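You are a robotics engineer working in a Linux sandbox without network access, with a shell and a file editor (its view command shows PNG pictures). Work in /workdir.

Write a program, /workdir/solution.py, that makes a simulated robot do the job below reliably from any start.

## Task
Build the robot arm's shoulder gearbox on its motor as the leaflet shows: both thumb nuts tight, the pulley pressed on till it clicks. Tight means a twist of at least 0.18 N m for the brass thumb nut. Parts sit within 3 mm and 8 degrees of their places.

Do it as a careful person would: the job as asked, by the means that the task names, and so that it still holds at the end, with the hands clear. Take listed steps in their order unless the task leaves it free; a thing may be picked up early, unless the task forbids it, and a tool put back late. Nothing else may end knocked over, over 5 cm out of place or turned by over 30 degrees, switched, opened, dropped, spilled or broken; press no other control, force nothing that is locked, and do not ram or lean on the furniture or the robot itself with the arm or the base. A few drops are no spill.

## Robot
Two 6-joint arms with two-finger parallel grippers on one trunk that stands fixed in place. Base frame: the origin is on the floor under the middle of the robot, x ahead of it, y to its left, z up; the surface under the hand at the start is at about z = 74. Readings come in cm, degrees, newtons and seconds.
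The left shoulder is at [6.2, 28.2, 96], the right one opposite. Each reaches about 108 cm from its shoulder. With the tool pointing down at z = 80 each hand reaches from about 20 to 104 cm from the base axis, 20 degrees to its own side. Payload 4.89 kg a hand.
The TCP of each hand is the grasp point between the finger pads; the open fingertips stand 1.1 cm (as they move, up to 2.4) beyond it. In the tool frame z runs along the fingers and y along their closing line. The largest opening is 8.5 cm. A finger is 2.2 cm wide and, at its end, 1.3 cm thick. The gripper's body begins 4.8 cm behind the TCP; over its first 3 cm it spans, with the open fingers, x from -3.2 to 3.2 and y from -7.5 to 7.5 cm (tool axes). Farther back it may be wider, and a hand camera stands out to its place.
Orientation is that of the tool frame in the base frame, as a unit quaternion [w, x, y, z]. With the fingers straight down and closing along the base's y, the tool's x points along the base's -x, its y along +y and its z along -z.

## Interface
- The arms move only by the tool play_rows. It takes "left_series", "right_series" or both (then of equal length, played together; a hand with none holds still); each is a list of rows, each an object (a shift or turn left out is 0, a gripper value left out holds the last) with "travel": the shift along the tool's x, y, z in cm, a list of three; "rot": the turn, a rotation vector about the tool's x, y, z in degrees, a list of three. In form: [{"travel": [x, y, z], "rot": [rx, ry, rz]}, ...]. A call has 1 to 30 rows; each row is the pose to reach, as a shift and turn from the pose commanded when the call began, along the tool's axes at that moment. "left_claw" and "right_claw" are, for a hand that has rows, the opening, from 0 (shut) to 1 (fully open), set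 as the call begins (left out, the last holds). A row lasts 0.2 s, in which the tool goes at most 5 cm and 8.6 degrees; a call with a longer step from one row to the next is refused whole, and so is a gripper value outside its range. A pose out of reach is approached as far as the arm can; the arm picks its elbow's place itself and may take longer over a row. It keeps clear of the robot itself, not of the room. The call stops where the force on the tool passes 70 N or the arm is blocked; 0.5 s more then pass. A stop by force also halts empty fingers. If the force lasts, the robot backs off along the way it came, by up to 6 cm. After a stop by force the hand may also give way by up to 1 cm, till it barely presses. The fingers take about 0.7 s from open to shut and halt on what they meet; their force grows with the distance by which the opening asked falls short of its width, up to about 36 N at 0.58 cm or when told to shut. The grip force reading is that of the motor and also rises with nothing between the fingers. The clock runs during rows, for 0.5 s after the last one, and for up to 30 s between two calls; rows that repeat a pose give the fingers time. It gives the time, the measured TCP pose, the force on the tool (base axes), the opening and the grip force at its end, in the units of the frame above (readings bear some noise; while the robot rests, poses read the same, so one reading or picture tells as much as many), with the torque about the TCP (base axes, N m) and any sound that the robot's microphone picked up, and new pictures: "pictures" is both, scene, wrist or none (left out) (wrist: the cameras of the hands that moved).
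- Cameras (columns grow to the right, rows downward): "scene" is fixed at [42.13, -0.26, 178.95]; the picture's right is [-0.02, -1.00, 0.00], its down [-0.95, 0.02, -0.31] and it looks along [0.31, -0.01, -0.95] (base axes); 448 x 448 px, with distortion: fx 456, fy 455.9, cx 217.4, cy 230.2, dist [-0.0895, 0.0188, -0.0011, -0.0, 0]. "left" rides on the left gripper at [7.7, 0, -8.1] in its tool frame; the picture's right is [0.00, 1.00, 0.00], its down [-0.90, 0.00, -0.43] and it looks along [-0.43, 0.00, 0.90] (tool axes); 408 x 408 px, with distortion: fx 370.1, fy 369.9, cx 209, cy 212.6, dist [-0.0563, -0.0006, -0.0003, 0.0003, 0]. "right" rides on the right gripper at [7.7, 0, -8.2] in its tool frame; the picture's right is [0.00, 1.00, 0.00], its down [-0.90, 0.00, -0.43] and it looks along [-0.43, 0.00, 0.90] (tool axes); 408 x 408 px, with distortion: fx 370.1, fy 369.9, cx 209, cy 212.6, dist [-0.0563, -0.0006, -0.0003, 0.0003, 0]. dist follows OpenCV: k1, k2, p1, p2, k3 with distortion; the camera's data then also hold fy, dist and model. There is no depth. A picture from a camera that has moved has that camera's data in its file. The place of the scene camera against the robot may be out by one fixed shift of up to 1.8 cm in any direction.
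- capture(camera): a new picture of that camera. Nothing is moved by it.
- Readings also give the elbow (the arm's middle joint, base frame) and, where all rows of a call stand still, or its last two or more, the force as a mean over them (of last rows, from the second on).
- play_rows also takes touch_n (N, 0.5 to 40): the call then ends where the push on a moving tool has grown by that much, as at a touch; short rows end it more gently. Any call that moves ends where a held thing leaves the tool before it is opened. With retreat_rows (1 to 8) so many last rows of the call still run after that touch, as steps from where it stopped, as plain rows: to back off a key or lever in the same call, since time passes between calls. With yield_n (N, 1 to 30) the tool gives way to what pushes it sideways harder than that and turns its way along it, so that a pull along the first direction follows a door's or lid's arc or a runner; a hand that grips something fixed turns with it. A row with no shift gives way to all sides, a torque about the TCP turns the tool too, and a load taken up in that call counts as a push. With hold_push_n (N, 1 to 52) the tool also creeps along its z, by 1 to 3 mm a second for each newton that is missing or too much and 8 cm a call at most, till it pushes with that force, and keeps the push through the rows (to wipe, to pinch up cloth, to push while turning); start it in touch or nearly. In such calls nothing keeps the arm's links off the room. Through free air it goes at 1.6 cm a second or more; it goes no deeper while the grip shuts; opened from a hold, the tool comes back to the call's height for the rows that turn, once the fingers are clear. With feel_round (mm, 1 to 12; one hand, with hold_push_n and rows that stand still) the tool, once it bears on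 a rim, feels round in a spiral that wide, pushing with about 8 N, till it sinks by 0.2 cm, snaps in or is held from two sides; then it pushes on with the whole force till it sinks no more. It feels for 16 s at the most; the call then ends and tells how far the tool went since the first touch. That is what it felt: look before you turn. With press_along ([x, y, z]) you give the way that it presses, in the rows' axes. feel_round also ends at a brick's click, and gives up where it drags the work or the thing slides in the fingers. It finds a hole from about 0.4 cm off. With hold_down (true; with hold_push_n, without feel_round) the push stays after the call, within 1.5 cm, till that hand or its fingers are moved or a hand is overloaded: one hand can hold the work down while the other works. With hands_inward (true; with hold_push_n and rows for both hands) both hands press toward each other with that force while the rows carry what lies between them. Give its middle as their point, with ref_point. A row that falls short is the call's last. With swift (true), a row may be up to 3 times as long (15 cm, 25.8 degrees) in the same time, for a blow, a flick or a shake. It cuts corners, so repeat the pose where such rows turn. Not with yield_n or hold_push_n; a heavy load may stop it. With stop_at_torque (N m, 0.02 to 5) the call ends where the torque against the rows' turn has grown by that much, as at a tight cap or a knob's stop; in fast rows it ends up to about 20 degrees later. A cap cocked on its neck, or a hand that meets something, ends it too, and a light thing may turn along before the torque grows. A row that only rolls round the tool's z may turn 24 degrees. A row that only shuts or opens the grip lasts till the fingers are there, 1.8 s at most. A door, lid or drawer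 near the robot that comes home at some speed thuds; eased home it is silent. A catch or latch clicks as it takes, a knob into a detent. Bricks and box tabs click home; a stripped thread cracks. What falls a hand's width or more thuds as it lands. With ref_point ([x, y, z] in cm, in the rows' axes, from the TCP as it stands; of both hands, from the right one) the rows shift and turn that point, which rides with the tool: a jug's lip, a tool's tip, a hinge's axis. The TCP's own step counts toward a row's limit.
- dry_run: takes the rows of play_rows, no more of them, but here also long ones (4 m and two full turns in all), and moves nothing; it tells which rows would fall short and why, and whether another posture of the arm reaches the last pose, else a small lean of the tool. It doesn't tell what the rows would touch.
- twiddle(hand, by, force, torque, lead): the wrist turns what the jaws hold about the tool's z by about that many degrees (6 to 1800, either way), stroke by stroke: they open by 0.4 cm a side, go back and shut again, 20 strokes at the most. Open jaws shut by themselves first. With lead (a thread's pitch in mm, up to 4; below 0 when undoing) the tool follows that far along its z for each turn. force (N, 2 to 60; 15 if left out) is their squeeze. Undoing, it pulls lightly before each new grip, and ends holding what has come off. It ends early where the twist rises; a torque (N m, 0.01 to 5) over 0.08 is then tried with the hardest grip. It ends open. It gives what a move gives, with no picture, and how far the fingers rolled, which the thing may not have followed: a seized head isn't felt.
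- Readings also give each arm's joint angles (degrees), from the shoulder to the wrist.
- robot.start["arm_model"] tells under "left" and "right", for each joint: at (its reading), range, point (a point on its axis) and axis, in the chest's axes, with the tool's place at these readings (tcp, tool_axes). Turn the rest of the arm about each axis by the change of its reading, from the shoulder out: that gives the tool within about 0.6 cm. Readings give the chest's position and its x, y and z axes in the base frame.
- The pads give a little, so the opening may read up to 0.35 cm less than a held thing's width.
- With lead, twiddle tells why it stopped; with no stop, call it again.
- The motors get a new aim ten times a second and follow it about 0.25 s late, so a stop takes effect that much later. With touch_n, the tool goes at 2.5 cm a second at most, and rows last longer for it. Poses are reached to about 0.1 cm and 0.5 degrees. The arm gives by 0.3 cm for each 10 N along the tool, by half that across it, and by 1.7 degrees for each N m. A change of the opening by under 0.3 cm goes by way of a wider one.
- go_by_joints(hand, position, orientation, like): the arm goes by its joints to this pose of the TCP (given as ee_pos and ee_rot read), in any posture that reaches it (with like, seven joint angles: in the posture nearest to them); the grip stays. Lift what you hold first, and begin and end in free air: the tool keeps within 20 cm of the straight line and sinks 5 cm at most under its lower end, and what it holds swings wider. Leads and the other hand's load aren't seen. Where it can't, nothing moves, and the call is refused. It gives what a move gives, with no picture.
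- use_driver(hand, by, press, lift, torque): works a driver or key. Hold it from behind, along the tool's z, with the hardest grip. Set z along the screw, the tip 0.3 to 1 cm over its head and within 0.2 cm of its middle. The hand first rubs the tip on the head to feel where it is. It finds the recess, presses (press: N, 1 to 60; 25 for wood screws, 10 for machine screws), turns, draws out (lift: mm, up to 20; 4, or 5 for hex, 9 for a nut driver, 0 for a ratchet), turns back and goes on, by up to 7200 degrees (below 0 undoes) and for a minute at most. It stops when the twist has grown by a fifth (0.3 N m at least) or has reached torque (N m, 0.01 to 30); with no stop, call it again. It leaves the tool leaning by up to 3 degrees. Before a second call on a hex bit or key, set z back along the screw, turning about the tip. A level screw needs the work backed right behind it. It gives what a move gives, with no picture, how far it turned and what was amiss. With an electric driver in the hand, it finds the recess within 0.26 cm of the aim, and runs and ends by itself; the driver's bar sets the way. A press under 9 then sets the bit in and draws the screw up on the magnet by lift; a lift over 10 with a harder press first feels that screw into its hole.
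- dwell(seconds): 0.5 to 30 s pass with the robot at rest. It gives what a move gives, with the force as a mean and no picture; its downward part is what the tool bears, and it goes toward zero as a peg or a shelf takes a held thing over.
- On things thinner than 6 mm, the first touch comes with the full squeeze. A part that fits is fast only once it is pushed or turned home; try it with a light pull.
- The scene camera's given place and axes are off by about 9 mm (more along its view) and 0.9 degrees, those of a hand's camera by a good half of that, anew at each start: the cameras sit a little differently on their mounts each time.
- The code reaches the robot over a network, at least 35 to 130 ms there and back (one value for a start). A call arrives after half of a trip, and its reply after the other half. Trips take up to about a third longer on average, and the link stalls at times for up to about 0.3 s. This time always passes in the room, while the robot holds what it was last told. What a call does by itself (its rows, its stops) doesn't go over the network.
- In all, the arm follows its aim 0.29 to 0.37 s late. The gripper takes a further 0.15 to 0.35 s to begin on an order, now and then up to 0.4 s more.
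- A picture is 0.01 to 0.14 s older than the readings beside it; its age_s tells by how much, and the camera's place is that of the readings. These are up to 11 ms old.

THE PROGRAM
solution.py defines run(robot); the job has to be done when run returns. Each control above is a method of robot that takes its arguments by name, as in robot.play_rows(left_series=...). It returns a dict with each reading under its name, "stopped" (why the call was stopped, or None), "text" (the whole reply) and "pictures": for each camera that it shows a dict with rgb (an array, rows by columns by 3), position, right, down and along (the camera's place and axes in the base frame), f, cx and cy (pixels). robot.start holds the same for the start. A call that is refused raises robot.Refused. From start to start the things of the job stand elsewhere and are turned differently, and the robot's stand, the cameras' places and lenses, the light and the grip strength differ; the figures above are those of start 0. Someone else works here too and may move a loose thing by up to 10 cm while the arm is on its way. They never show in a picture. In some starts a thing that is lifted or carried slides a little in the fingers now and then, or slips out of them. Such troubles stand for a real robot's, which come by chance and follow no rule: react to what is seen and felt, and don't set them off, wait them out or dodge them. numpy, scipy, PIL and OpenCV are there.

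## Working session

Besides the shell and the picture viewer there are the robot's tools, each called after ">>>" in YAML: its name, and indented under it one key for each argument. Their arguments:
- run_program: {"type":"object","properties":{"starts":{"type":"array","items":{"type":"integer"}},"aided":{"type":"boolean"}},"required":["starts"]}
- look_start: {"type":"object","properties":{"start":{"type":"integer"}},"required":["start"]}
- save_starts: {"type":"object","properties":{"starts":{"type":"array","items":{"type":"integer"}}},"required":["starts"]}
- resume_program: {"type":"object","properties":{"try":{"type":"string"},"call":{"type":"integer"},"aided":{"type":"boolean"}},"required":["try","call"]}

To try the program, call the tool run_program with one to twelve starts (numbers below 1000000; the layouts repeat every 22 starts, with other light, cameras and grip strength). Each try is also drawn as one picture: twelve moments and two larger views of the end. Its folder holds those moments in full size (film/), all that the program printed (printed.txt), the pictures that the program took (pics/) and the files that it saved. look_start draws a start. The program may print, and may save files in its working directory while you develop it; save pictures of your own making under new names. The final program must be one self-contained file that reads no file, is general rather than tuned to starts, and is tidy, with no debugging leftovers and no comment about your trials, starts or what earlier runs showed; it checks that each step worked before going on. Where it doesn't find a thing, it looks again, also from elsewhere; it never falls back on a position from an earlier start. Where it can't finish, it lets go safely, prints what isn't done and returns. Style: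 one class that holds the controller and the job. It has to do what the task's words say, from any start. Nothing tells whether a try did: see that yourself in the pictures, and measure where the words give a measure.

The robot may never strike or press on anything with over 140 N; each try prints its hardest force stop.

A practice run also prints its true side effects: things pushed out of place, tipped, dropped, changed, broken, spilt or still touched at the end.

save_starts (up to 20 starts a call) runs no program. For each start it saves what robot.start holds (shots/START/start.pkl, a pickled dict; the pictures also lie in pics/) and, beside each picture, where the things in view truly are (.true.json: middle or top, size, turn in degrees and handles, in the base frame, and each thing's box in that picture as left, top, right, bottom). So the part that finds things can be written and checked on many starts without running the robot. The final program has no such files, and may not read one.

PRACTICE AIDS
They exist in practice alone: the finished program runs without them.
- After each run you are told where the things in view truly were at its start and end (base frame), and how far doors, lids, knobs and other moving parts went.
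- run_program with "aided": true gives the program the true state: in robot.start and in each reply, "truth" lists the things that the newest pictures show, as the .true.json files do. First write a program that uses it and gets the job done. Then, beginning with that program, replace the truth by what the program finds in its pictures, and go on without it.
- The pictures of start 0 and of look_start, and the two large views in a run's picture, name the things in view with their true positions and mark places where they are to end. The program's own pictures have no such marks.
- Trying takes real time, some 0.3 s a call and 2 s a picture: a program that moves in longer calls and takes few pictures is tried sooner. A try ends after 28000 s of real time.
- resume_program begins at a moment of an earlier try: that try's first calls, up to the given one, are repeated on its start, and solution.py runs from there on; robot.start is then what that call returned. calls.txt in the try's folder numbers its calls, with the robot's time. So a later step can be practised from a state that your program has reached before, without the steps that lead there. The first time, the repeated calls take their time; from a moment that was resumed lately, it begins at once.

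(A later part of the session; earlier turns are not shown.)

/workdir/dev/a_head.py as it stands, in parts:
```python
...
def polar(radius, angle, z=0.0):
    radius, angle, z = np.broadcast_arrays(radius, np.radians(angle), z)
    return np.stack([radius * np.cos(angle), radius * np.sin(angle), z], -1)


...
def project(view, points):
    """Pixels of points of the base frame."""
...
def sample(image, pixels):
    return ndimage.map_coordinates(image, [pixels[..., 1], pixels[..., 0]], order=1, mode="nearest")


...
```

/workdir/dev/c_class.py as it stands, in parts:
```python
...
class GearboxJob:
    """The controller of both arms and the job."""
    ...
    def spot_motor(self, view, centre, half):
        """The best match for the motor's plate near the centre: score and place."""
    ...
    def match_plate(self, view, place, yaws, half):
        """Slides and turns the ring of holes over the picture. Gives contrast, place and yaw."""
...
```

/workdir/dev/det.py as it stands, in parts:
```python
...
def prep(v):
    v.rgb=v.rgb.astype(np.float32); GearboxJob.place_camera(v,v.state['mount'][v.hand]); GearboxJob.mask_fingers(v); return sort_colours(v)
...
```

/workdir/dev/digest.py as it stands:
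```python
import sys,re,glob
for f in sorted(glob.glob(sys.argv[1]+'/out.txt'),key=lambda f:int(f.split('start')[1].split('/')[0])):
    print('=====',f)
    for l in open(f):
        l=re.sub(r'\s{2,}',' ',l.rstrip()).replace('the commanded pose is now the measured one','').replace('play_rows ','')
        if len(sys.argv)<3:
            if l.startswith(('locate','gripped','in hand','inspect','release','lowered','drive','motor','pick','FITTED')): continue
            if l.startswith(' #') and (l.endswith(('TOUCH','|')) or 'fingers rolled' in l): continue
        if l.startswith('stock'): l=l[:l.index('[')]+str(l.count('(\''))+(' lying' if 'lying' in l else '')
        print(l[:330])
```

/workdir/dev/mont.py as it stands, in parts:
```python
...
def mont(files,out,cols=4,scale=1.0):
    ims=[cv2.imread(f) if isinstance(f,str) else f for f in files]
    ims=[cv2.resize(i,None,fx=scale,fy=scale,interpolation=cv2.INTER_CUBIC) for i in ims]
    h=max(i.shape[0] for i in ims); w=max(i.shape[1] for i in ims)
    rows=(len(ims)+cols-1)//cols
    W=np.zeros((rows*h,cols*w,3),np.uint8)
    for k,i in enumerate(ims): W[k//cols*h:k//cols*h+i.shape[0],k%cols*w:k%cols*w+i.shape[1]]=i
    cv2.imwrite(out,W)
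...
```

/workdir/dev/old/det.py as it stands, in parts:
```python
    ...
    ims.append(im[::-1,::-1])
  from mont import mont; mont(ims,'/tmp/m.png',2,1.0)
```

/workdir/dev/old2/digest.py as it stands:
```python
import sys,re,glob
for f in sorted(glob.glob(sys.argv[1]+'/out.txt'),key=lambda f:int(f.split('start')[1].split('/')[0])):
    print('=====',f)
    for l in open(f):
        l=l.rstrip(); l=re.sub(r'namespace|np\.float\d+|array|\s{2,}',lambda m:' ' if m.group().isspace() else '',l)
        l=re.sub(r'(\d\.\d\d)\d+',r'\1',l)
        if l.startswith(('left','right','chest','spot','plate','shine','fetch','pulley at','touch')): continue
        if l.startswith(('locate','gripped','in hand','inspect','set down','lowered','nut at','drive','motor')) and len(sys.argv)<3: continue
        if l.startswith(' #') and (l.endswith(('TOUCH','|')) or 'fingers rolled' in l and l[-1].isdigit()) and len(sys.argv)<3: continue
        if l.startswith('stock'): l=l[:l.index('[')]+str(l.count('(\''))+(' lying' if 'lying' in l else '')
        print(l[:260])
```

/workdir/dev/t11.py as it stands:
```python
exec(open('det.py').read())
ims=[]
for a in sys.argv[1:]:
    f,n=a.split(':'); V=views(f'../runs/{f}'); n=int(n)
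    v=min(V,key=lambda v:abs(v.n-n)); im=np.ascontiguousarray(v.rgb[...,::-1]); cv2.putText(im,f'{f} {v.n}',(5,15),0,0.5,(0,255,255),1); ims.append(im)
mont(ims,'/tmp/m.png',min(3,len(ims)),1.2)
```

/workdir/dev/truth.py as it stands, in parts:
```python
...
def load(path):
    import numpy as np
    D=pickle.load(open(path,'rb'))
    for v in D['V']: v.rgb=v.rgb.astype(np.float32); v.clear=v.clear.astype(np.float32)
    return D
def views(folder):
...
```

```bash
cd /workdir/dev; cat > t35.py <<'E'
exec(open('det.py').read())
V=views('../runs/036_start249'); ims=[]
class R: start=pickle.load(open(f'/workdir/shots/7/start.pkl','rb'))
j=GearboxJob(R)
for v in V:
    prep(v); P=np.array([86,10,80.4]); s,p=j.spot_motor(v,np.array([80,8,80.4]),20.0)
    c=j.match_plate(v,P,np.arange(0,360/7,2.),2.5)
    px=project(v,P+polar(2.0,np.arange(0,360,10.))); print(v.n,v.hand,round(s,2),p,c,np.median([sample(v.rgb[...,k],px) for k in range(3)],1).round(),np.median(v.rgb.mean(2)),v.table)
    im=np.ascontiguousarray(v.rgb.astype(np.uint8)[...,::-1]); cv2.putText(im,str(v.n),(5,15),0,0.5,(0,255,255),1); ims.append(im)
mont(ims[:6],'/tmp/m.png',3,1.2)
E
python t35.py; python digest.py '../runs/036_start2[45]*' | grep -v "^stock\|^survey\|^put" | cut -c1-220 | head -150
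```

```text
4 left 0.01 [ 78.56 -11.8   80.4 ] (np.float32(0.24991734), array([86.4 ,  9.68, 80.4 ]), np.float64(14.0)) [ 73.  87. 105.] 166.66667 [115. 172. 231.]
8 right 0.01 [ 75.2  -10.72  80.4 ] (np.float32(0.10869561), array([86.4 ,  9.44, 80.4 ]), np.float64(2.0)) [ 86.  94. 105.] 174.0 [133. 180. 227.]
12 left 0.0 [86.24  9.68 80.4 ] (np.float32(0.24996263), array([86.48,  9.68, 80.4 ]), np.float64(12.0)) [59. 71. 86.] 147.33333 [103. 153. 206.]
14 left 0.0 [96.08  3.44 80.4 ] (np.float32(0.24993885), array([86.48,  9.76, 80.4 ]), np.float64(12.0)) [ 71.  85. 103.] 167.0 [114. 170. 228.]
17 left 0.0 [75.08 -8.56 80.4 ] (np.float32(0.24995987), array([86.24,  9.6 , 80.4 ]), np.float64(12.0)) [64. 75. 91.] 143.33333 [103. 154. 207.]
===== ../runs/036_start240/out.txt
 #128 t=226.9 l {'hold_push_n': 12.0, 'feel_round': 2.0} pos=[86.1, 9.84, 82.85] F=[-0.5, -0.3, 1.3] w=5.08 | the left tool went since the first touch: [0.03, 0.23, -1.3] stopped in row 3 (left hand): it sank and bears a
 #490 t=790.3 l {'hold_push_n': 12.0, 'feel_round': 2.0} pos=[85.92, 10.08, 87.74] F=[-0.9, -1.9, 8.9] w=3.27 | the left tool went since the first touch: [-0.04, 0.17, -0.02]
 #494 t=811.4 l {'hold_push_n': 12.0, 'feel_round': 3.0} pos=[85.97, 9.72, 87.73] F=[1.9, 0.7, 8.1] w=3.27 | the left tool went since the first touch: [-0.02, -0.26, -0.01]
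 #498 t=832.6 l {'hold_push_n': 12.0, 'feel_round': 4.0} pos=[86.12, 9.95, 87.74] F=[-1.8, 2.1, 8.7] w=3.27 | the left tool went since the first touch: [0.13, 0.06, -0.01]
Trouble: the cover did not go into its seat.
 #684 t=1513.2 l {'touch_n': 8.0} pos=[85.99, 9.99, 87.92] F=[-1.7, 1.1, 6.4] w=4.14 | heard: snap
The gearbox is built: both nuts are tight and the pulley has clicked.
DONE 1526.6 692
===== ../runs/036_start244/out.txt
search_all 93 {'bearing'} [('bearing', [73.7, 32.6, -0.2], 0.9), ('lying bearing', [86.7, 7.8, -1.2], 0.52), ('lying bearing', [73.5, 32.6, -1.1], 0.3), ('bearing', [76.1, 9.5, -0.9], 0.3), ('lying bearing', [91.7, 18.0,
search 109 4 [('bearing', [73.7, 32.6, -0.0], 0.93), ('lying bearing', [73.5, 32.5, -1.4], 0.31)]
examine 109 [('bearing', [73.7, 32.6, -0.2], 0.9)] -> [('bearing', [73.7, 32.6, 0.0], 0.93)] 0.0
Trouble: the pin slipped out of the fingers.
 #177 t=334.5 l {} pos=[69.17, 4.81, 81.19] F=[0.1, -0.1, 0.1] w=0.01 | stopped in row 3 (left hand): the held thing left the tool; 
Trouble: stopped in row 3 (left hand): the held thing left the tool; .
 #283 t=523.3 l {'touch_n': 15.0} pos=[87.99, 29.79, 80.86] F=[0.6, -0.8, 0.2] w=0.02 | stopped in row 4 (left hand): the held thing left the tool; 
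Trouble: the pin slipped out of the fingers.
Trouble: the pin slipped out of the fingers.
 #490 t=891.1 l {'touch_n': 3.0} pos=[73.83, 7.57, 80.01] F=[0.7, -0.6, 0.3] w=0.0 | stopped in row 7 (left hand): the held thing left the tool; 
Trouble: the pin slipped out of the fingers.
 #637 t=1161.3 l {'hold_push_n': 12.0, 'feel_round': 2.0} pos=[86.25, 15.03, 87.67] F=[0.6, -0.4, 1.3] w=1.19 | the left tool went since the first touch: [0.24, 0.06, -0.77] stopped in row 3 (left hand): it sank and bear
 #641 t=1182.6 l {'hold_push_n': 12.0, 'feel_round': 3.0} pos=[86.25, 15.02, 87.48] F=[-3.6, 0.4, 7.2] w=1.19 | the left tool went since the first touch: [0.18, 0.04, -0.13]
 #645 t=1204.3 l {'hold_push_n': 12.0, 'feel_round': 4.0} pos=[86.12, 14.99, 87.25] F=[-1.5, -0.5, 8.2] w=1.19 | the left tool went since the first touch: [0.08, 0.05, -0.2]
Trouble: the rotor did not go into its seat.
 #788 t=1641.3 l {'hold_push_n': 6.0, 'feel_round': 2.0} pos=[85.88, 20.81, 87.24] F=[1.8, -0.1, 0.3] w=2.65 | the left tool went since the first touch: [-0.02, 0.0, -0.01] stopped in row 3 (left hand): it sank and bears
 #811 t=1837.2 l {} pos=[79.01, 25.03, 82.65] F=[0.0, 0.4, -0.9] w=0.0 | stopped in row 11 (left hand): the held thing left the tool; 
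Trouble: the bearing slipped out of the fingers.
 #865 t=1951.7 l {'hold_push_n': 12.0, 'feel_round': 2.0} pos=[85.71, 14.96, 86.88] F=[0.9, 0.2, 1.7] w=1.92 | the left tool went since the first touch: [-0.16, -0.08, -0.35] stopped in row 3 (left hand): it sank and bea
 #910 t=2026.2 l {'touch_n': 8.0} pos=[86.05, 14.99, 87.83] F=[-0.9, 1.1, 8.1] w=4.16 | heard: snap
The gearbox is built: both nuts are tight and the pulley has clicked.
DONE 2040.6 918
===== ../runs/036_start245/out.txt
 #149 t=264.7 l {} pos=[91.91, 28.91, 83.54] F=[0.0, -0.7, -0.1] w=0.0 | stopped in row 8 (left hand): the held thing left the tool; 
Trouble: the disc slipped out of the fingers.
 #340 t=574.6 l {} pos=[80.57, -2.46, 85.67] F=[0.2, -0.2, 0.3] w=0.0 | stopped in row 9 (left hand): the held thing left the tool; 
Trouble: the pin slipped out of the fingers.
 #518 t=878.0 l {} pos=[70.14, 10.04, 101.76] F=[-0.4, 0.1, 1.0] w=0.0 | heard: thud stopped in row 27 (left hand): the held thing left the tool; 
Trouble: the rotor slipped out of the fingers.
 #719 t=1530.6 r {} pos=[67.71, 2.86, 79.35] F=[-0.6, -0.3, -0.4] w=0.0 | stopped in row 19 (right hand): the held thing left the tool; 
Trouble: the pulley slipped out of the fingers.
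 #762 t=1619.7 l {'hold_push_n': 8.0, 'feel_round': 2.0} pos=[80.79, 10.15, 87.8] F=[-0.6, 1.2, 1.6] w=4.17 | the left tool went since the first touch: [-0.13, 0.07, 0.01] heard: snap stopped in row 3 (left hand): it san
The gearbox is built: both nuts are tight and the pulley has clicked.
DONE 1632.9 770
===== ../runs/036_start246/out.txt
 #297 t=515.0 r {'hold_push_n': 12.0, 'feel_round': 2.0} pos=[77.7, -4.25, 85.18] F=[-0.1, -0.1, 2.1] w=1.2 | the right tool went since the first touch: [-0.19, 0.06, -1.23] stopped in row 3 (right hand): it sank and bea
 #301 t=521.9 r {'hold_push_n': 12.0, 'feel_round': 3.0} pos=[77.82, -4.35, 84.16] F=[-0.5, -0.3, 1.3] w=1.2 | the right tool went since the first touch: [0.04, -0.06, -0.91] stopped in row 3 (right hand): it sank and be
 #554 t=1255.5 r {'touch_n': 8.0} pos=[81.06, -4.98, 87.94] F=[-1.7, -0.3, 6.9] w=4.19 | heard: snap
The gearbox is built: both nuts are tight and the pulley has clicked.
DONE 1269.3 562
===== ../runs/036_start247/out.txt
search_all 93 {'pin'} [('pin', [73.2, -4.3, -0.4], 0.69), ('pin', [72.9, -4.2, -0.1], 0.61), ('lying pin', [101.3, -16.2, 1.0], 0.3), ('lying pin', [72.7, -4.2, 2.5], 0.3), ('pin', [71.1, -4.9, 9.2], 0.27), ('lying pin',
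search 110 4 [('pin', [72.8, -4.3, -0.2], 0.7), ('lying pin', [72.7, -4.3, 2.5], 0.28)]
examine 110 [('pin', [73.2, -4.3, -0.4], 0.69)] -> [('pin', [72.8, -4.3, 0.0], 0.7)] 0.0
 #560 t=1266.1 r {'touch_n': 8.0} pos=[81.05, 0.03, 87.95] F=[-0.4, -0.2, 6.0] w=4.15 | heard: snap
The gearbox is built: both nuts are tight and the pulley has clicked.
DONE 1280.5 568
===== ../runs/036_start248/out.txt
search_all 89 {'bearing'} [('bearing', [74.6, 22.5, -0.0], 0.91), ('bearing', [67.0, 0.5, 1.9], 0.38), ('bearing', [67.1, 0.6, 2.0], 0.38), ('bearing', [65.6, 1.3, -0.8], 0.37), ('lying bearing', [74.2, 22.7, -0.6], 0.28
search 105 4 [('bearing', [74.6, 22.5, -0.0], 0.92), ('lying bearing', [74.4, 22.3, -0.4], 0.47)]
examine 105 [('bearing', [74.6, 22.5, -0.0], 0.91)] -> [('bearing', [74.6, 22.5, 0.0], 0.92)] 0.0
Trouble: the fingers missed the rotor.
 #567 t=1318.0 l {} pos=[76.67, 15.14, 79.94] F=[0.1, -1.1, 0.2] w=0.02 | stopped in row 8 (left hand): the held thing left the tool; 
Trouble: the bearing slipped out of the fingers.
 #649 t=1470.9 r {'touch_n': 8.0} pos=[81.0, 0.05, 87.86] F=[-1.1, 0.0, 8.3] w=4.21 | heard: snap
The gearbox is built: both nuts are tight and the pulley has clicked.
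DONE 1484.6 657
===== ../runs/036_start249/out.txt
The gearbox is not finished, because the motor was not found. Not fitted: 2 x bearing, 1 x disc, 7 x pin, 1 x rotor, 1 x cover, 2 x nut, 1 x pulley.
DONE 43.5 20
===== ../runs/036_start250/out.txt
search_all 90 {'pin'} [('pin', [72.7, -11.7, -0.1], 0.69), ('lying pin', [101.2, -11.9, 1.7], 0.33), ('lying pin', [72.5, -11.7, 2.0], 0.27), ('lying pin', [75.6, -24.9, 2.8], 0.22)]
search 99 4 [('pin', [72.6, -11.8, -0.1], 0.75), ('lying pin', [72.5, -11.8, 2.3], 0.29)]
examine 99 [('pin', [72.7, -11.7, -0.1], 0.69)] -> [('pin', [72.6, -11.8, 0.0], 0.75)] 0.0
 #527 t=1201.3 r {'touch_n': 8.0} pos=[81.04, -4.99, 87.88] F=[-0.1, -0.2, 6.5] w=4.2 | heard: snap
The gearbox is built: both nuts are tight and the pulley has clicked.
DONE 1215.8 535
===== ../runs/036_start251/out.txt
search 111 4 [('pin', [76.3, 2.1, -2.1], 0.38), ('pin', [75.9, 0.1, -1.2], 0.06), ('lying pin', [76.6, 2.1, 0.2], 0.78), ('lying pin', [75.4, -0.7, -0.0], 0.08)]
examine 111 [('lying pin', [75.5, 2.3, 0.0], 0.61)] -> [('lying pin', [76.6, 2.1, 0.0], 0.78)] 177.36
search 416 4 [('pin', [76.5, 2.1, -2.4], 0.36), ('lying pin', [76.6, 2.1, 0.2], 0.75)]
examine 416 [('lying pin', [76.6, 2.1, 0.0], 0.78)] -> [('lying pin', [76.6, 2.1, 0.0], 0.75)] 175.68
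The gearbox is built: both nuts are tight and the pulley has clicked.
DONE 1419.1 704
===== ../runs/036_start252/out.txt
search_all 88 {'bearing'} [('bearing', [74.0, 23.9, -0.2], 0.9), ('bearing', [73.1, 15.3, -0.0], 0.34), ('lying bearing', [73.8, 24.0, -1.1], 0.3), ('bearing', [73.0, 15.1, 0.0], 0.24)]
search 104 4 [('bearing', [73.9, 23.8, -0.0], 0.89), ('lying bearing', [74.0, 23.8, -1.3], 0.38)]
examine 104 [('bearing', [74.0, 23.9, -0.2], 0.9)] -> [('bearing', [73.9, 23.8, 0.0], 0.89)] 0.0
 #182 t=338.7 l {'hold_push_n': 12.0, 'feel_round': 2.0} pos=[85.95, 1.91, 84.05] F=[1.0, 0.0, 1.1] w=1.19 | the left tool went since the first touch: [-0.03, 0.15, -1.11] stopped in row 3 (left hand): it sank and bears 
 #620 t=1455.0 l {'touch_n': 8.0} pos=[86.13, 5.01, 87.9] F=[-1.9, 0.2, 7.6] w=4.17 | heard: snap
The gearbox is built: both nuts are tight and the pulley has clicked.
DONE 1469.0 628
===== ../runs/036_start253/out.txt
Trouble: the bearing is not seen in its seat.
search_all 599 {'bearing'} [('bearing', [81.0, 10.0, 10.4], 0.41), ('lying bearing', [75.1, -13.3, 2.4], 0.21)]
search 609 4 [('bearing', [81.0, 10.0, 10.4], 0.37)]
examine 609 [('bearing', [81.0, 10.0, 10.4], 0.41)] -> None None
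search 618 4 [('lying bearing', [71.1, -16.8, 0.7], 0.12), ('lying bearing', [76.1, -10.3, 3.6], 0.06), ('lying bearing', [76.1, -12.8, 3.4], 0.05)]
examine 618 [('lying bearing', [75.1, -13.3, 2.4], 0.21)] -> None None
search_all 647 {'bearing'} [('bearing', [81.0, 10.1, 10.5], 0.55)]
search 657 4 [('bearing', [81.0, 10.0, 10.4], 0.69)]
examine 657 [('bearing', [81.0, 10.1, 10.5], 0.55)] -> [('bearing', [81.0, 10.0, 10.4], 0.69)] 0.0
search 666 4 [('bearing', [81.0, 10.1, 10.3], 0.61)]
examine 666 [('bearing', [81.0, 10.0, 10.4], 0.69)] -> [('bearing', [81.0, 10.1, 10.4], 0.61)] 0.0
 #747 t=1842.2 l {'touch_n': 8.0} pos=[80.94, 10.01, 87.94] F=[-2.0, 0.7, 8.1] w=4.2 | heard: snap
The gearbox is built: both nuts are tight and the pulley has clicked.
DONE 1856.3 755
```

View /tmp/m.png

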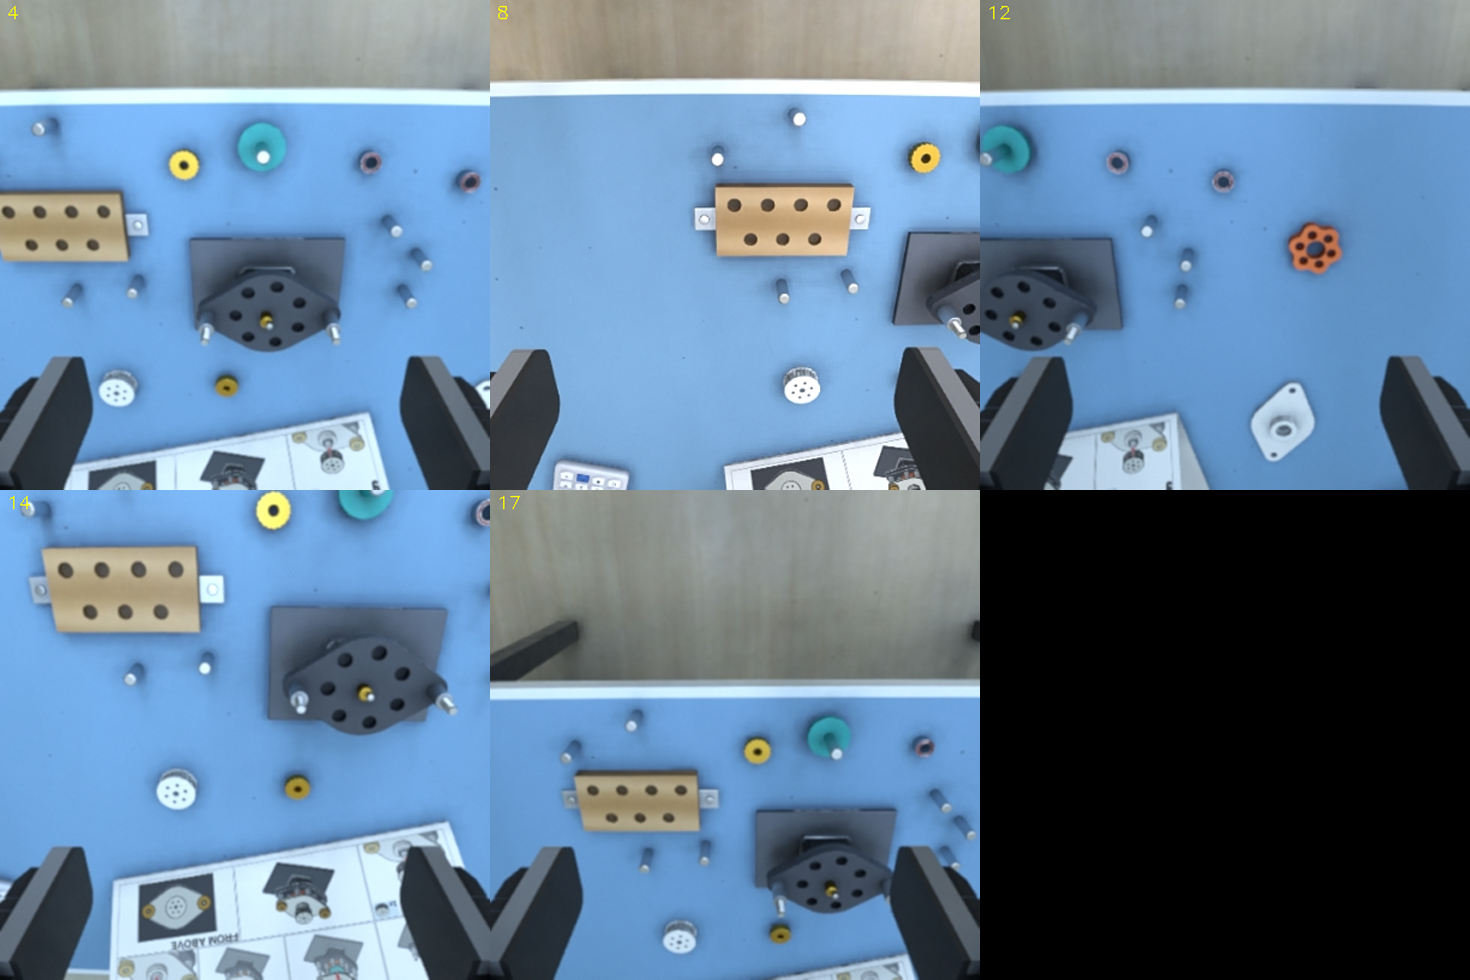

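```bash
cd /workdir/dev; grep -n -B14 -A3 "not seen in its seat" ../runs/036_start253/out.txt | cut -c1-250; sed -n '/^examine 666/,$p' ../runs/036_start253/out.txt | cut -c1-220 | head -32; echo; grep -B12 -A22 "cover did not go" ../runs/036_start240/out.txt | cut -c1-220; python t11.py 036_start253:561 036_start253:566 036_start253:568 036_start240:480 036_start240:478 036_start240:468
```

```text
160-   #522 t=1391.8 twiddle l {'hand': 'left', 'by': 360.0, 'lead': 1.25, 'torque': 0.22} pos=[80.94, 15.82, 86.1] F=[0.5, 0.2, 0.2] w=4.29 | fingers rolled: 16.0 strokes: 2 stopped: the twist at the wrist rose to the torque asked for
161-release 522 nut [80.94 15.8  83.36]
162-inspect 527 nut [81.01 15.81 83.41] [-0.05  0.01  0.  ] 0.0 1.0 1.0
163-FITTED nut 13 1398.1
164-locate 531 bearing [69.15 -1.2  74.01] [-0.06 -0.01  0.  ] 0.0 0.96 0.97
165-pick 531 1403.8 bearing [69.09 -1.21 74.01] left 0 [-20.   0.   0.] 1.35
166-in hand 538 bearing [69.08 -1.24 74.01] [ 0.01 -0.01  0.  ] 0.0 0.64 0.81
167-gripped 539 1.98 [-0.01  0.    2.98] 22.0
168-in hand 541 bearing [81.06 10.01 88.47] [ 0.01 -0.01  0.  ] -0.0 0.58 0.78
169-lowered 550 bearing [ 0.01 -0.04  0.28] [-2.2  0.4 11.2] [-9.87 -0.02 -0.23]
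170-release 550 bearing [81.01  9.97 84.19]
171-inspect 555 bearing [81.   10.01 83.76] [ 0.32 -0.04  0.  ] -0.0 0.67 0.75
172-inspect 557 bearing [81.   10.01 83.76] [0.28 0.21 0.  ] -0.0 0.73 0.72
173-inspect 559 bearing [81.   10.01 83.76] [ 0.13 -0.27  0.  ] -0.0 0.66 0.78
174:Trouble: the bearing is not seen in its seat.
175-inspect 563 bearing [81.   10.01 83.76] [ 0.11 -0.28  0.  ] 0.0 0.68 0.64
176-inspect 565 bearing [81.   10.01 83.76] [0.27 0.18 0.  ] -0.0 0.7 0.78
177-inspect 567 bearing [81.   10.01 83.76] [ 0.12 -0.29  0.  ] -0.0 0.69 0.67
examine 666 [('bearing', [81.0, 10.0, 10.4], 0.69)] -> [('bearing', [81.0, 10.1, 10.4], 0.61)] 0.0
pick 666 1711.4 bearing [81.   10.07 84.41] left 0 [-10.   0.   0.] 0.35
gripped 673 2.01 [-0.01  0.    2.94] 21.8
put_aside 673 bearing [80.95 10.04 86.44]
   #677 t=1734.0 play_rows l {'touch_n': 3.0} pos=[69.02, 10.52, 76.99] F=[1.5, 0.9, -0.4] w=2.01 | stopped in row 3 (left hand): TOUCH
release 677 bearing [69.03 10.51 74.05]
put down 679 [('bearing', [69.0, 10.5, 0.0], 0.0)]
locate 683 bearing [69.03 10.51 74.01] [-0.03  0.01  0.  ] 0.0 0.97 0.94
pick 683 1742.1 bearing [69.   10.52 74.01] left 0 [-20.   0.   0.] 2.5
in hand 690 bearing [69.   10.54 74.01] [-0.05 -0.    0.  ] -0.0 0.81 0.72
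gripped 691 1.96 [-0.12 -0.    2.96] 21.5
in hand 693 bearing [81.02 10.04 88.42] [-0.02 -0.02  0.  ] -0.0 0.58 0.78
lowered 702 bearing [0.   0.03 0.02] [-2.3  1.2  7.9] [-9.98  0.02  0.23]
release 702 bearing [81.   10.04 83.93]
inspect 707 bearing [81.   10.01 83.76] [-0.05  0.03  0.  ] 0.0 0.61 0.56
FITTED bearing 14 1777.6
locate 711 pulley [92.25  1.8  74.01] [0.01 0.02 0.  ] 12.82 0.99 0.97
locate2 711 pulley [92.27  1.82 74.01] [0. 0. 0.] 12.82 0.99 0.97
pick 711 1782.3 pulley [92.27  1.82 74.01] left 1 [-70. -20.   0.] 0.96
gripped 720 4.17 [0.73 0.   2.85] 21.5
put_aside 720 pulley [92.17  1.9  76.06]
   #724 t=1806.3 play_rows l {'touch_n': 3.0} pos=[92.57, 21.07, 76.91] F=[-0.1, -0.3, 0.2] w=4.17 | stopped in row 3 (left hand): TOUCH
release 724 pulley [92.86 21.03 73.99]
put down 726 [('pulley', [92.9, 21.0, 0.0], 0.0)]
locate 730 pulley [92.86 21.03 74.01] [0.07 0.02 0.  ] 14.48 0.96 0.98
locate2 730 pulley [92.93 21.05 74.01] [-0. -0.  0.] 14.48 0.96 0.98
pick 730 1814.3 pulley [92.93 21.05 74.01] left 0 [0. 0. 0.] 2.47
in hand 737 pulley [92.93 21.15 74.01] [-0.02 -0.01  0.  ] 14.5 0.52 0.56
gripped 738 4.2 [-0.06 -0.    2.75] 22.0
in hand 740 pulley [81.01  9.95 88.29] [-0.02 -0.02  0.  ] 29.97 0.22 0.49
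   #747 t=1842.2 play_rows l {'touch_n': 8.0} pos=[80.94, 10.01, 87.94] F=[-2.0, 0.7, 8.1] w=4.2 | heard: snap
lowered 747 pulley [-0.    0.02  0.  ] [-2.   0.7  8.1] [15.29 -0.13  0.1 ]

FITTED rotor 10 736.6
locate 470 cover [87.95 44.84 74.  ] [-0.02 -0.01  0.  ] 74.71 0.98 0.94
pick 470 742.5 cover [87.93 44.84 74.  ] left 0 [10.  0.  0.] 4.44
in hand 477 cover [87.92 44.93 74.  ] [-0.02 -0.01  0.  ] 74.6 0.63 0.44
gripped 478 3.32 [-0.07 -0.    3.09] 21.8
in hand 480 cover [85.96  9.98 88.51] [-0.02  0.06  0.  ] 94.24 0.65 0.45
   #489 t=773.1 play_rows l {'touch_n': 8.0} pos=[85.96, 9.91, 87.77] F=[0.7, 0.3, 0.7] w=3.32 | stopped in row 3 (left hand): TOUCH
   #490 t=790.3 play_rows l {'hold_push_n': 12.0, 'feel_round': 2.0} pos=[85.92, 10.08, 87.74] F=[-0.9, -1.9, 8.9] w=3.27 | the left tool went since the first touch: [-0.04, 0.17, -0.02]
   #493 t=794.2 play_rows l {'touch_n': 8.0} pos=[86.0, 9.98, 87.73] F=[-0.1, -1.0, 1.1] w=3.27 | stopped in row 3 (left hand): TOUCH
   #494 t=811.4 play_rows l {'hold_push_n': 12.0, 'feel_round': 3.0} pos=[85.97, 9.72, 87.73] F=[1.9, 0.7, 8.1] w=3.27 | the left tool went since the first touch: [-0.02, -0.26, -0.01]
   #497 t=815.4 play_rows l {'touch_n': 8.0} pos=[85.98, 9.91, 87.73] F=[0.8, 0.1, -0.5] w=3.27 | stopped in row 3 (left hand): TOUCH
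   #498 t=832.6 play_rows l {'hold_push_n': 12.0, 'feel_round': 4.0} pos=[86.12, 9.95, 87.74] F=[-1.8, 2.1, 8.7] w=3.27 | the left tool went since the first touch: [0.13, 0.06, -0.01]
Trouble: the cover did not go into its seat.
put_aside 500 cover [85.92  9.95 86.82]
   #504 t=845.3 play_rows l {'touch_n': 3.0} pos=[73.96, 31.4, 77.06] F=[-0.8, 0.0, -1.3] w=3.27 | stopped in row 3 (left hand): TOUCH
release 504 cover [74.03 31.41 73.97]
put down 506 [('cover', [74.0, 31.4, 0.0], 0.0)]
locate 510 cover [74.03 31.41 74.  ] [-0.06 -0.03  0.  ] 69.1 0.99 0.99
pick 510 852.7 cover [73.97 31.38 74.  ] left 0 [0. 0. 0.] 4.44
in hand 517 cover [73.96 31.27 74.  ] [0.03 0.03 0.  ] 68.76 0.7 0.55
gripped 518 3.35 [0.06 0.   3.14] 22.1
in hand 520 cover [86.14 10.07 88.22] [-0.05  0.04  0.  ] 90.81 0.67 0.4
   #531 t=885.6 play_rows l {'touch_n': 8.0} pos=[86.08, 9.98, 85.98] F=[0.1, -0.3, -0.1] w=3.35 | stopped in row 3 (left hand): TOUCH
lowered 531 cover [ 0.02 -0.02  0.04] [ 0.1 -0.3 -0.1] [20.15  0.09  0.13]
release 531 cover [86.02  9.97 82.84]
inspect 536 cover [86.    9.99 82.8 ] [-0.06 -0.06  0.  ] 89.9 0.83 0.8
FITTED cover 11 891.3
locate 540 nut [71.3  17.09 74.  ] [ 0.17 -0.02  0.  ] 0.0 0.99 1.0
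locate2 540 nut [71.47 17.07 74.  ] [ 0. -0.  0.] 0.0 0.99 1.0
pick 540 896.7 nut [71.47 17.07 74.  ] left 0 [-10.   0.   0.] 3.98
in hand 547 nut [71.46 17.   74.  ] [-0.02  0.    0.  ] 0.0 0.88 0.42
gripped 548 2.77 [0.02 0.   2.79] 21.5
in hand 550 nut [86.01  4.13 86.64] [-0.12  0.09  0.  ] -0.0 0.93 0.25
   #556 t=921.0 play_rows l {'touch_n': 6.0} pos=[86.02, 4.2, 86.94] F=[-1.0, 0.6, 0.3] w=2.7 | stopped in row 3 (left hand): TOUCH
lowered 556 nut [-0.02  0.03  0.  ] [-1.   0.6  0.3] [-29.66   0.44  -0.12]
```

View /tmp/m.png

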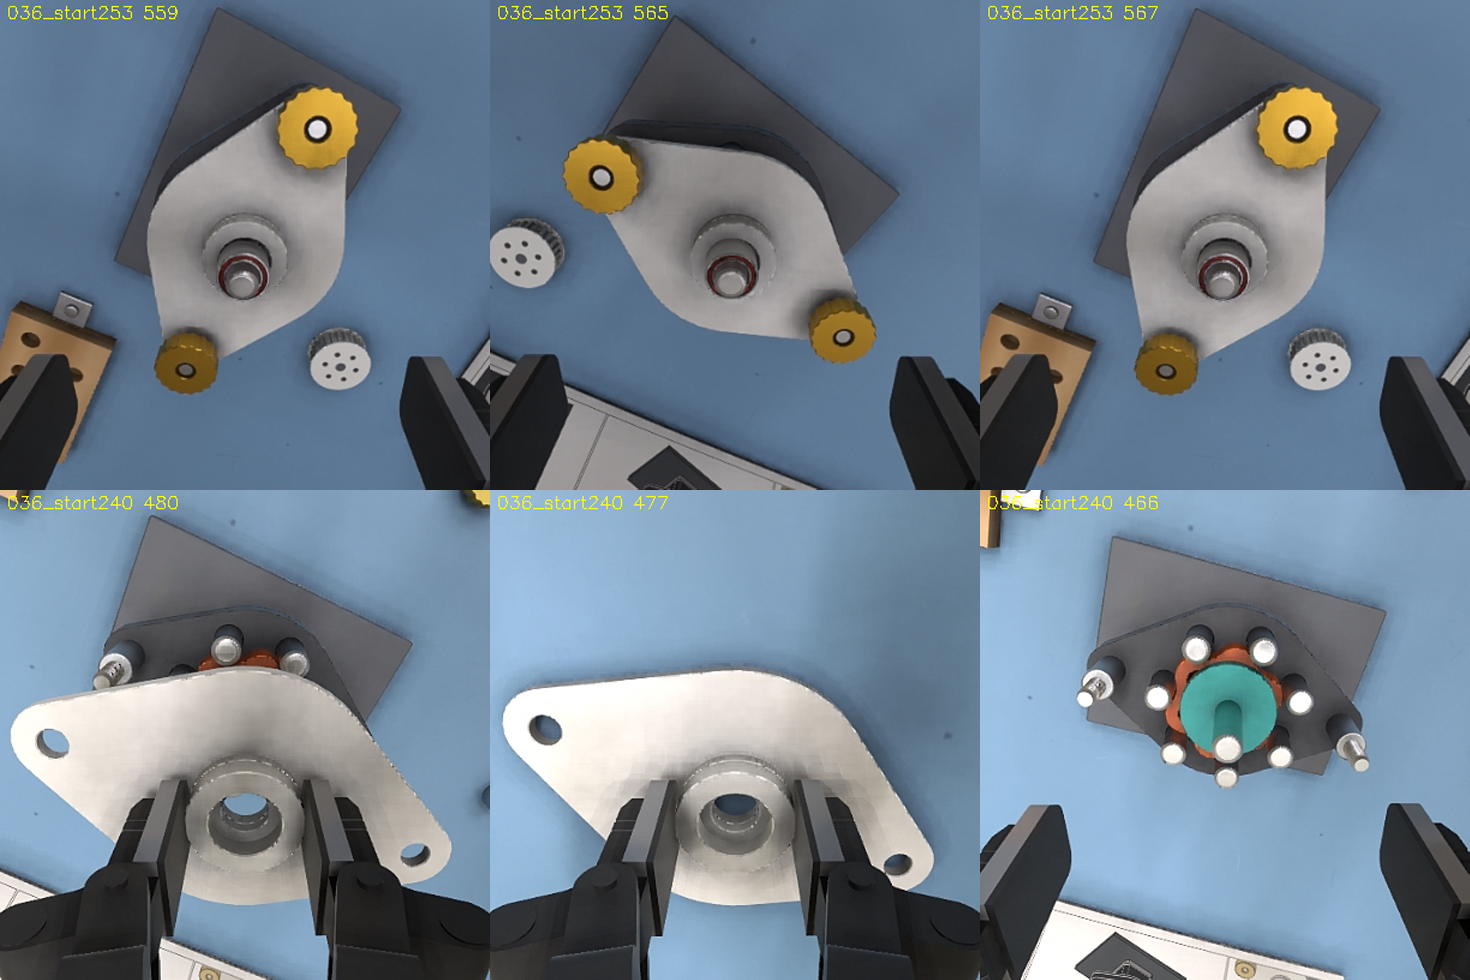

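>>> save_starts:
  starts: [1000,1001,1002,1003,1004,1005,1006,1007,1008,1009,1010,1011,1012,1013,1014,1015,1016,1017,1018,1019]

```text
shots/1000: start.pkl, pics/000_scene.true.json, pics/000_right.true.json, pics/000_left.true.json
shots/1001: start.pkl, pics/000_scene.true.json, pics/000_right.true.json, pics/000_left.true.json
shots/1002: start.pkl, pics/000_scene.true.json, pics/000_right.true.json, pics/000_left.true.json
shots/1003: start.pkl, pics/000_scene.true.json, pics/000_right.true.json, pics/000_left.true.json
shots/1004: start.pkl, pics/000_scene.true.json, pics/000_right.true.json, pics/000_left.true.json
shots/1005: start.pkl, pics/000_scene.true.json, pics/000_right.true.json, pics/000_left.true.json
shots/1006: start.pkl, pics/000_scene.true.json, pics/000_right.true.json, pics/000_left.true.json
shots/1007: start.pkl, pics/000_scene.true.json, pics/000_right.true.json, pics/000_left.true.json
shots/1008: start.pkl, pics/000_scene.true.json, pics/000_right.true.json, pics/000_left.true.json
shots/1009: start.pkl, pics/000_scene.true.json, pics/000_right.true.json, pics/000_left.true.json
shots/1010: start.pkl, pics/000_scene.true.json, pics/000_right.true.json, pics/000_left.true.json
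shots/1011: start.pkl, pics/000_scene.true.json, pics/000_right.true.json, pics/000_left.true.json
shots/1012: start.pkl, pics/000_scene.true.json, pics/000_right.true.json, pics/000_left.true.json
shots/1013: start.pkl, pics/000_scene.true.json, pics/000_right.true.json, pics/000_left.true.json
shots/1014: start.pkl, pics/000_scene.true.json, pics/000_right.true.json, pics/000_left.true.json
shots/1015: start.pkl, pics/000_scene.true.json, pics/000_right.true.json, pics/000_left.true.json
shots/1016: start.pkl, pics/000_scene.true.json, pics/000_right.true.json, pics/000_left.true.json
shots/1017: start.pkl, pics/000_scene.true.json, pics/000_right.true.json, pics/000_left.true.json
shots/1018: start.pkl, pics/000_scene.true.json, pics/000_right.true.json, pics/000_left.true.json
shots/1019: start.pkl, pics/000_scene.true.json, pics/000_right.true.json, pics/000_left.true.json
```

>>> save_starts:
  starts: [1020,1021,1022,1023,1024,1025,1026,1027,1028,1029,1030,1031,1032,1033,1034,1035,1036,1037,1038,1039]

```text
shots/1020: start.pkl, pics/000_scene.true.json, pics/000_right.true.json, pics/000_left.true.json
shots/1021: start.pkl, pics/000_scene.true.json, pics/000_right.true.json, pics/000_left.true.json
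shots/1022: start.pkl, pics/000_scene.true.json, pics/000_right.true.json, pics/000_left.true.json
shots/1023: start.pkl, pics/000_scene.true.json, pics/000_right.true.json, pics/000_left.true.json
shots/1024: start.pkl, pics/000_scene.true.json, pics/000_right.true.json, pics/000_left.true.json
shots/1025: start.pkl, pics/000_scene.true.json, pics/000_right.true.json, pics/000_left.true.json
shots/1026: start.pkl, pics/000_scene.true.json, pics/000_right.true.json, pics/000_left.true.json
shots/1027: start.pkl, pics/000_scene.true.json, pics/000_right.true.json, pics/000_left.true.json
shots/1028: start.pkl, pics/000_scene.true.json, pics/000_right.true.json, pics/000_left.true.json
shots/1029: start.pkl, pics/000_scene.true.json, pics/000_right.true.json, pics/000_left.true.json
shots/1030: start.pkl, pics/000_scene.true.json, pics/000_right.true.json, pics/000_left.true.json
shots/1031: start.pkl, pics/000_scene.true.json, pics/000_right.true.json, pics/000_left.true.json
shots/1032: start.pkl, pics/000_scene.true.json, pics/000_right.true.json, pics/000_left.true.json
shots/1033: start.pkl, pics/000_scene.true.json, pics/000_right.true.json, pics/000_left.true.json
shots/1034: start.pkl, pics/000_scene.true.json, pics/000_right.true.json, pics/000_left.true.json
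shots/1035: start.pkl, pics/000_scene.true.json, pics/000_right.true.json, pics/000_left.true.json
shots/1036: start.pkl, pics/000_scene.true.json, pics/000_right.true.json, pics/000_left.true.json
shots/1037: start.pkl, pics/000_scene.true.json, pics/000_right.true.json, pics/000_left.true.json
shots/1038: start.pkl, pics/000_scene.true.json, pics/000_right.true.json, pics/000_left.true.json
shots/1039: start.pkl, pics/000_scene.true.json, pics/000_right.true.json, pics/000_left.true.json
```

>>> save_starts:
  starts: [1040,1041,1042,1043,1044,1045,1046,1047,1048,1049,1050,1051,1052,1053,1054,1055,1056,1057,1058,1059]

```text
shots/1040: start.pkl, pics/000_scene.true.json, pics/000_right.true.json, pics/000_left.true.json
shots/1041: start.pkl, pics/000_scene.true.json, pics/000_right.true.json, pics/000_left.true.json
shots/1042: start.pkl, pics/000_scene.true.json, pics/000_right.true.json, pics/000_left.true.json
shots/1043: start.pkl, pics/000_scene.true.json, pics/000_right.true.json, pics/000_left.true.json
shots/1044: start.pkl, pics/000_scene.true.json, pics/000_right.true.json, pics/000_left.true.json
shots/1045: start.pkl, pics/000_scene.true.json, pics/000_right.true.json, pics/000_left.true.json
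shots/1046: start.pkl, pics/000_scene.true.json, pics/000_right.true.json, pics/000_left.true.json
shots/1047: start.pkl, pics/000_scene.true.json, pics/000_right.true.json, pics/000_left.true.json
shots/1048: start.pkl, pics/000_scene.true.json, pics/000_right.true.json, pics/000_left.true.json
shots/1049: start.pkl, pics/000_scene.true.json, pics/000_right.true.json, pics/000_left.true.json
shots/1050: start.pkl, pics/000_scene.true.json, pics/000_right.true.json, pics/000_left.true.json
shots/1051: start.pkl, pics/000_scene.true.json, pics/000_right.true.json, pics/000_left.true.json
shots/1052: start.pkl, pics/000_scene.true.json, pics/000_right.true.json, pics/000_left.true.json
shots/1053: start.pkl, pics/000_scene.true.json, pics/000_right.true.json, pics/000_left.true.json
shots/1054: start.pkl, pics/000_scene.true.json, pics/000_right.true.json, pics/000_left.true.json
shots/1055: start.pkl, pics/000_scene.true.json, pics/000_right.true.json, pics/000_left.true.json
shots/1056: start.pkl, pics/000_scene.true.json, pics/000_right.true.json, pics/000_left.true.json
shots/1057: start.pkl, pics/000_scene.true.json, pics/000_right.true.json, pics/000_left.true.json
shots/1058: start.pkl, pics/000_scene.true.json, pics/000_right.true.json, pics/000_left.true.json
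shots/1059: start.pkl, pics/000_scene.true.json, pics/000_right.true.json, pics/000_left.true.json
```

>>> save_starts:
  starts: [1060,1061,1062,1063,1064,1065,1066,1067,1068,1069,1070,1071,1072,1073,1074,1075,1076,1077,1078,1079]

```text
shots/1060: start.pkl, pics/000_scene.true.json, pics/000_right.true.json, pics/000_left.true.json
shots/1061: start.pkl, pics/000_scene.true.json, pics/000_right.true.json, pics/000_left.true.json
shots/1062: start.pkl, pics/000_scene.true.json, pics/000_right.true.json, pics/000_left.true.json
shots/1063: start.pkl, pics/000_scene.true.json, pics/000_right.true.json, pics/000_left.true.json
shots/1064: start.pkl, pics/000_scene.true.json, pics/000_right.true.json, pics/000_left.true.json
shots/1065: start.pkl, pics/000_scene.true.json, pics/000_right.true.json, pics/000_left.true.json
shots/1066: start.pkl, pics/000_scene.true.json, pics/000_right.true.json, pics/000_left.true.json
shots/1067: start.pkl, pics/000_scene.true.json, pics/000_right.true.json, pics/000_left.true.json
shots/1068: start.pkl, pics/000_scene.true.json, pics/000_right.true.json, pics/000_left.true.json
shots/1069: start.pkl, pics/000_scene.true.json, pics/000_right.true.json, pics/000_left.true.json
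shots/1070: start.pkl, pics/000_scene.true.json, pics/000_right.true.json, pics/000_left.true.json
shots/1071: start.pkl, pics/000_scene.true.json, pics/000_right.true.json, pics/000_left.true.json
shots/1072: start.pkl, pics/000_scene.true.json, pics/000_right.true.json, pics/000_left.true.json
shots/1073: start.pkl, pics/000_scene.true.json, pics/000_right.true.json, pics/000_left.true.json
shots/1074: start.pkl, pics/000_scene.true.json, pics/000_right.true.json, pics/000_left.true.json
shots/1075: start.pkl, pics/000_scene.true.json, pics/000_right.true.json, pics/000_left.true.json
shots/1076: start.pkl, pics/000_scene.true.json, pics/000_right.true.json, pics/000_left.true.json
shots/1077: start.pkl, pics/000_scene.true.json, pics/000_right.true.json, pics/000_left.true.json
shots/1078: start.pkl, pics/000_scene.true.json, pics/000_right.true.json, pics/000_left.true.json
shots/1079: start.pkl, pics/000_scene.true.json, pics/000_right.true.json, pics/000_left.true.json
```

>>> save_starts:
  starts: [1080,1081,1082,1083,1084,1085,1086,1087,1088,1089,1090,1091,1092,1093,1094,1095,1096,1097,1098,1099]

```text
shots/1080: start.pkl, pics/000_scene.true.json, pics/000_right.true.json, pics/000_left.true.json
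shots/1081: start.pkl, pics/000_scene.true.json, pics/000_right.true.json, pics/000_left.true.json
shots/1082: start.pkl, pics/000_scene.true.json, pics/000_right.true.json, pics/000_left.true.json
shots/1083: start.pkl, pics/000_scene.true.json, pics/000_right.true.json, pics/000_left.true.json
shots/1084: start.pkl, pics/000_scene.true.json, pics/000_right.true.json, pics/000_left.true.json
shots/1085: start.pkl, pics/000_scene.true.json, pics/000_right.true.json, pics/000_left.true.json
shots/1086: start.pkl, pics/000_scene.true.json, pics/000_right.true.json, pics/000_left.true.json
shots/1087: start.pkl, pics/000_scene.true.json, pics/000_right.true.json, pics/000_left.true.json
shots/1088: start.pkl, pics/000_scene.true.json, pics/000_right.true.json, pics/000_left.true.json
shots/1089: start.pkl, pics/000_scene.true.json, pics/000_right.true.json, pics/000_left.true.json
shots/1090: start.pkl, pics/000_scene.true.json, pics/000_right.true.json, pics/000_left.true.json
shots/1091: start.pkl, pics/000_scene.true.json, pics/000_right.true.json, pics/000_left.true.json
shots/1092: start.pkl, pics/000_scene.true.json, pics/000_right.true.json, pics/000_left.true.json
shots/1093: start.pkl, pics/000_scene.true.json, pics/000_right.true.json, pics/000_left.true.json
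shots/1094: start.pkl, pics/000_scene.true.json, pics/000_right.true.json, pics/000_left.true.json
shots/1095: start.pkl, pics/000_scene.true.json, pics/000_right.true.json, pics/000_left.true.json
shots/1096: start.pkl, pics/000_scene.true.json, pics/000_right.true.json, pics/000_left.true.json
shots/1097: start.pkl, pics/000_scene.true.json, pics/000_right.true.json, pics/000_left.true.json
shots/1098: start.pkl, pics/000_scene.true.json, pics/000_right.true.json, pics/000_left.true.json
shots/1099: start.pkl, pics/000_scene.true.json, pics/000_right.true.json, pics/000_left.true.json
```

>>> save_starts:
  starts: [1100,1101,1102,1103,1104,1105,1106,1107,1108,1109,1110,1111,1112,1113,1114,1115,1116,1117,1118,1119]

```text
shots/1100: start.pkl, pics/000_scene.true.json, pics/000_right.true.json, pics/000_left.true.json
shots/1101: start.pkl, pics/000_scene.true.json, pics/000_right.true.json, pics/000_left.true.json
shots/1102: start.pkl, pics/000_scene.true.json, pics/000_right.true.json, pics/000_left.true.json
shots/1103: start.pkl, pics/000_scene.true.json, pics/000_right.true.json, pics/000_left.true.json
shots/1104: start.pkl, pics/000_scene.true.json, pics/000_right.true.json, pics/000_left.true.json
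shots/1105: start.pkl, pics/000_scene.true.json, pics/000_right.true.json, pics/000_left.true.json
shots/1106: start.pkl, pics/000_scene.true.json, pics/000_right.true.json, pics/000_left.true.json
shots/1107: start.pkl, pics/000_scene.true.json, pics/000_right.true.json, pics/000_left.true.json
shots/1108: start.pkl, pics/000_scene.true.json, pics/000_right.true.json, pics/000_left.true.json
shots/1109: start.pkl, pics/000_scene.true.json, pics/000_right.true.json, pics/000_left.true.json
shots/1110: start.pkl, pics/000_scene.true.json, pics/000_right.true.json, pics/000_left.true.json
shots/1111: start.pkl, pics/000_scene.true.json, pics/000_right.true.json, pics/000_left.true.json
shots/1112: start.pkl, pics/000_scene.true.json, pics/000_right.true.json, pics/000_left.true.json
shots/1113: start.pkl, pics/000_scene.true.json, pics/000_right.true.json, pics/000_left.true.json
shots/1114: start.pkl, pics/000_scene.true.json, pics/000_right.true.json, pics/000_left.true.json
shots/1115: start.pkl, pics/000_scene.true.json, pics/000_right.true.json, pics/000_left.true.json
shots/1116: start.pkl, pics/000_scene.true.json, pics/000_right.true.json, pics/000_left.true.json
shots/1117: start.pkl, pics/000_scene.true.json, pics/000_right.true.json, pics/000_left.true.json
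shots/1118: start.pkl, pics/000_scene.true.json, pics/000_right.true.json, pics/000_left.true.json
shots/1119: start.pkl, pics/000_scene.true.json, pics/000_right.true.json, pics/000_left.true.json
```

>>> save_starts:
  starts: [1120,1121,1122,1123,1124,1125,1126,1127,1128,1129,1130,1131,1132,1133,1134,1135,1136,1137,1138,1139]

```text
shots/1120: start.pkl, pics/000_scene.true.json, pics/000_right.true.json, pics/000_left.true.json
shots/1121: start.pkl, pics/000_scene.true.json, pics/000_right.true.json, pics/000_left.true.json
shots/1122: start.pkl, pics/000_scene.true.json, pics/000_right.true.json, pics/000_left.true.json
shots/1123: start.pkl, pics/000_scene.true.json, pics/000_right.true.json, pics/000_left.true.json
shots/1124: start.pkl, pics/000_scene.true.json, pics/000_right.true.json, pics/000_left.true.json
shots/1125: start.pkl, pics/000_scene.true.json, pics/000_right.true.json, pics/000_left.true.json
shots/1126: start.pkl, pics/000_scene.true.json, pics/000_right.true.json, pics/000_left.true.json
shots/1127: start.pkl, pics/000_scene.true.json, pics/000_right.true.json, pics/000_left.true.json
shots/1128: start.pkl, pics/000_scene.true.json, pics/000_right.true.json, pics/000_left.true.json
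shots/1129: start.pkl, pics/000_scene.true.json, pics/000_right.true.json, pics/000_left.true.json
shots/1130: start.pkl, pics/000_scene.true.json, pics/000_right.true.json, pics/000_left.true.json
shots/1131: start.pkl, pics/000_scene.true.json, pics/000_right.true.json, pics/000_left.true.json
shots/1132: start.pkl, pics/000_scene.true.json, pics/000_right.true.json, pics/000_left.true.json
shots/1133: start.pkl, pics/000_scene.true.json, pics/000_right.true.json, pics/000_left.true.json
shots/1134: start.pkl, pics/000_scene.true.json, pics/000_right.true.json, pics/000_left.true.json
shots/1135: start.pkl, pics/000_scene.true.json, pics/000_right.true.json, pics/000_left.true.json
shots/1136: start.pkl, pics/000_scene.true.json, pics/000_right.true.json, pics/000_left.true.json
shots/1137: start.pkl, pics/000_scene.true.json, pics/000_right.true.json, pics/000_left.true.json
shots/1138: start.pkl, pics/000_scene.true.json, pics/000_right.true.json, pics/000_left.true.json
shots/1139: start.pkl, pics/000_scene.true.json, pics/000_right.true.json, pics/000_left.true.json
```

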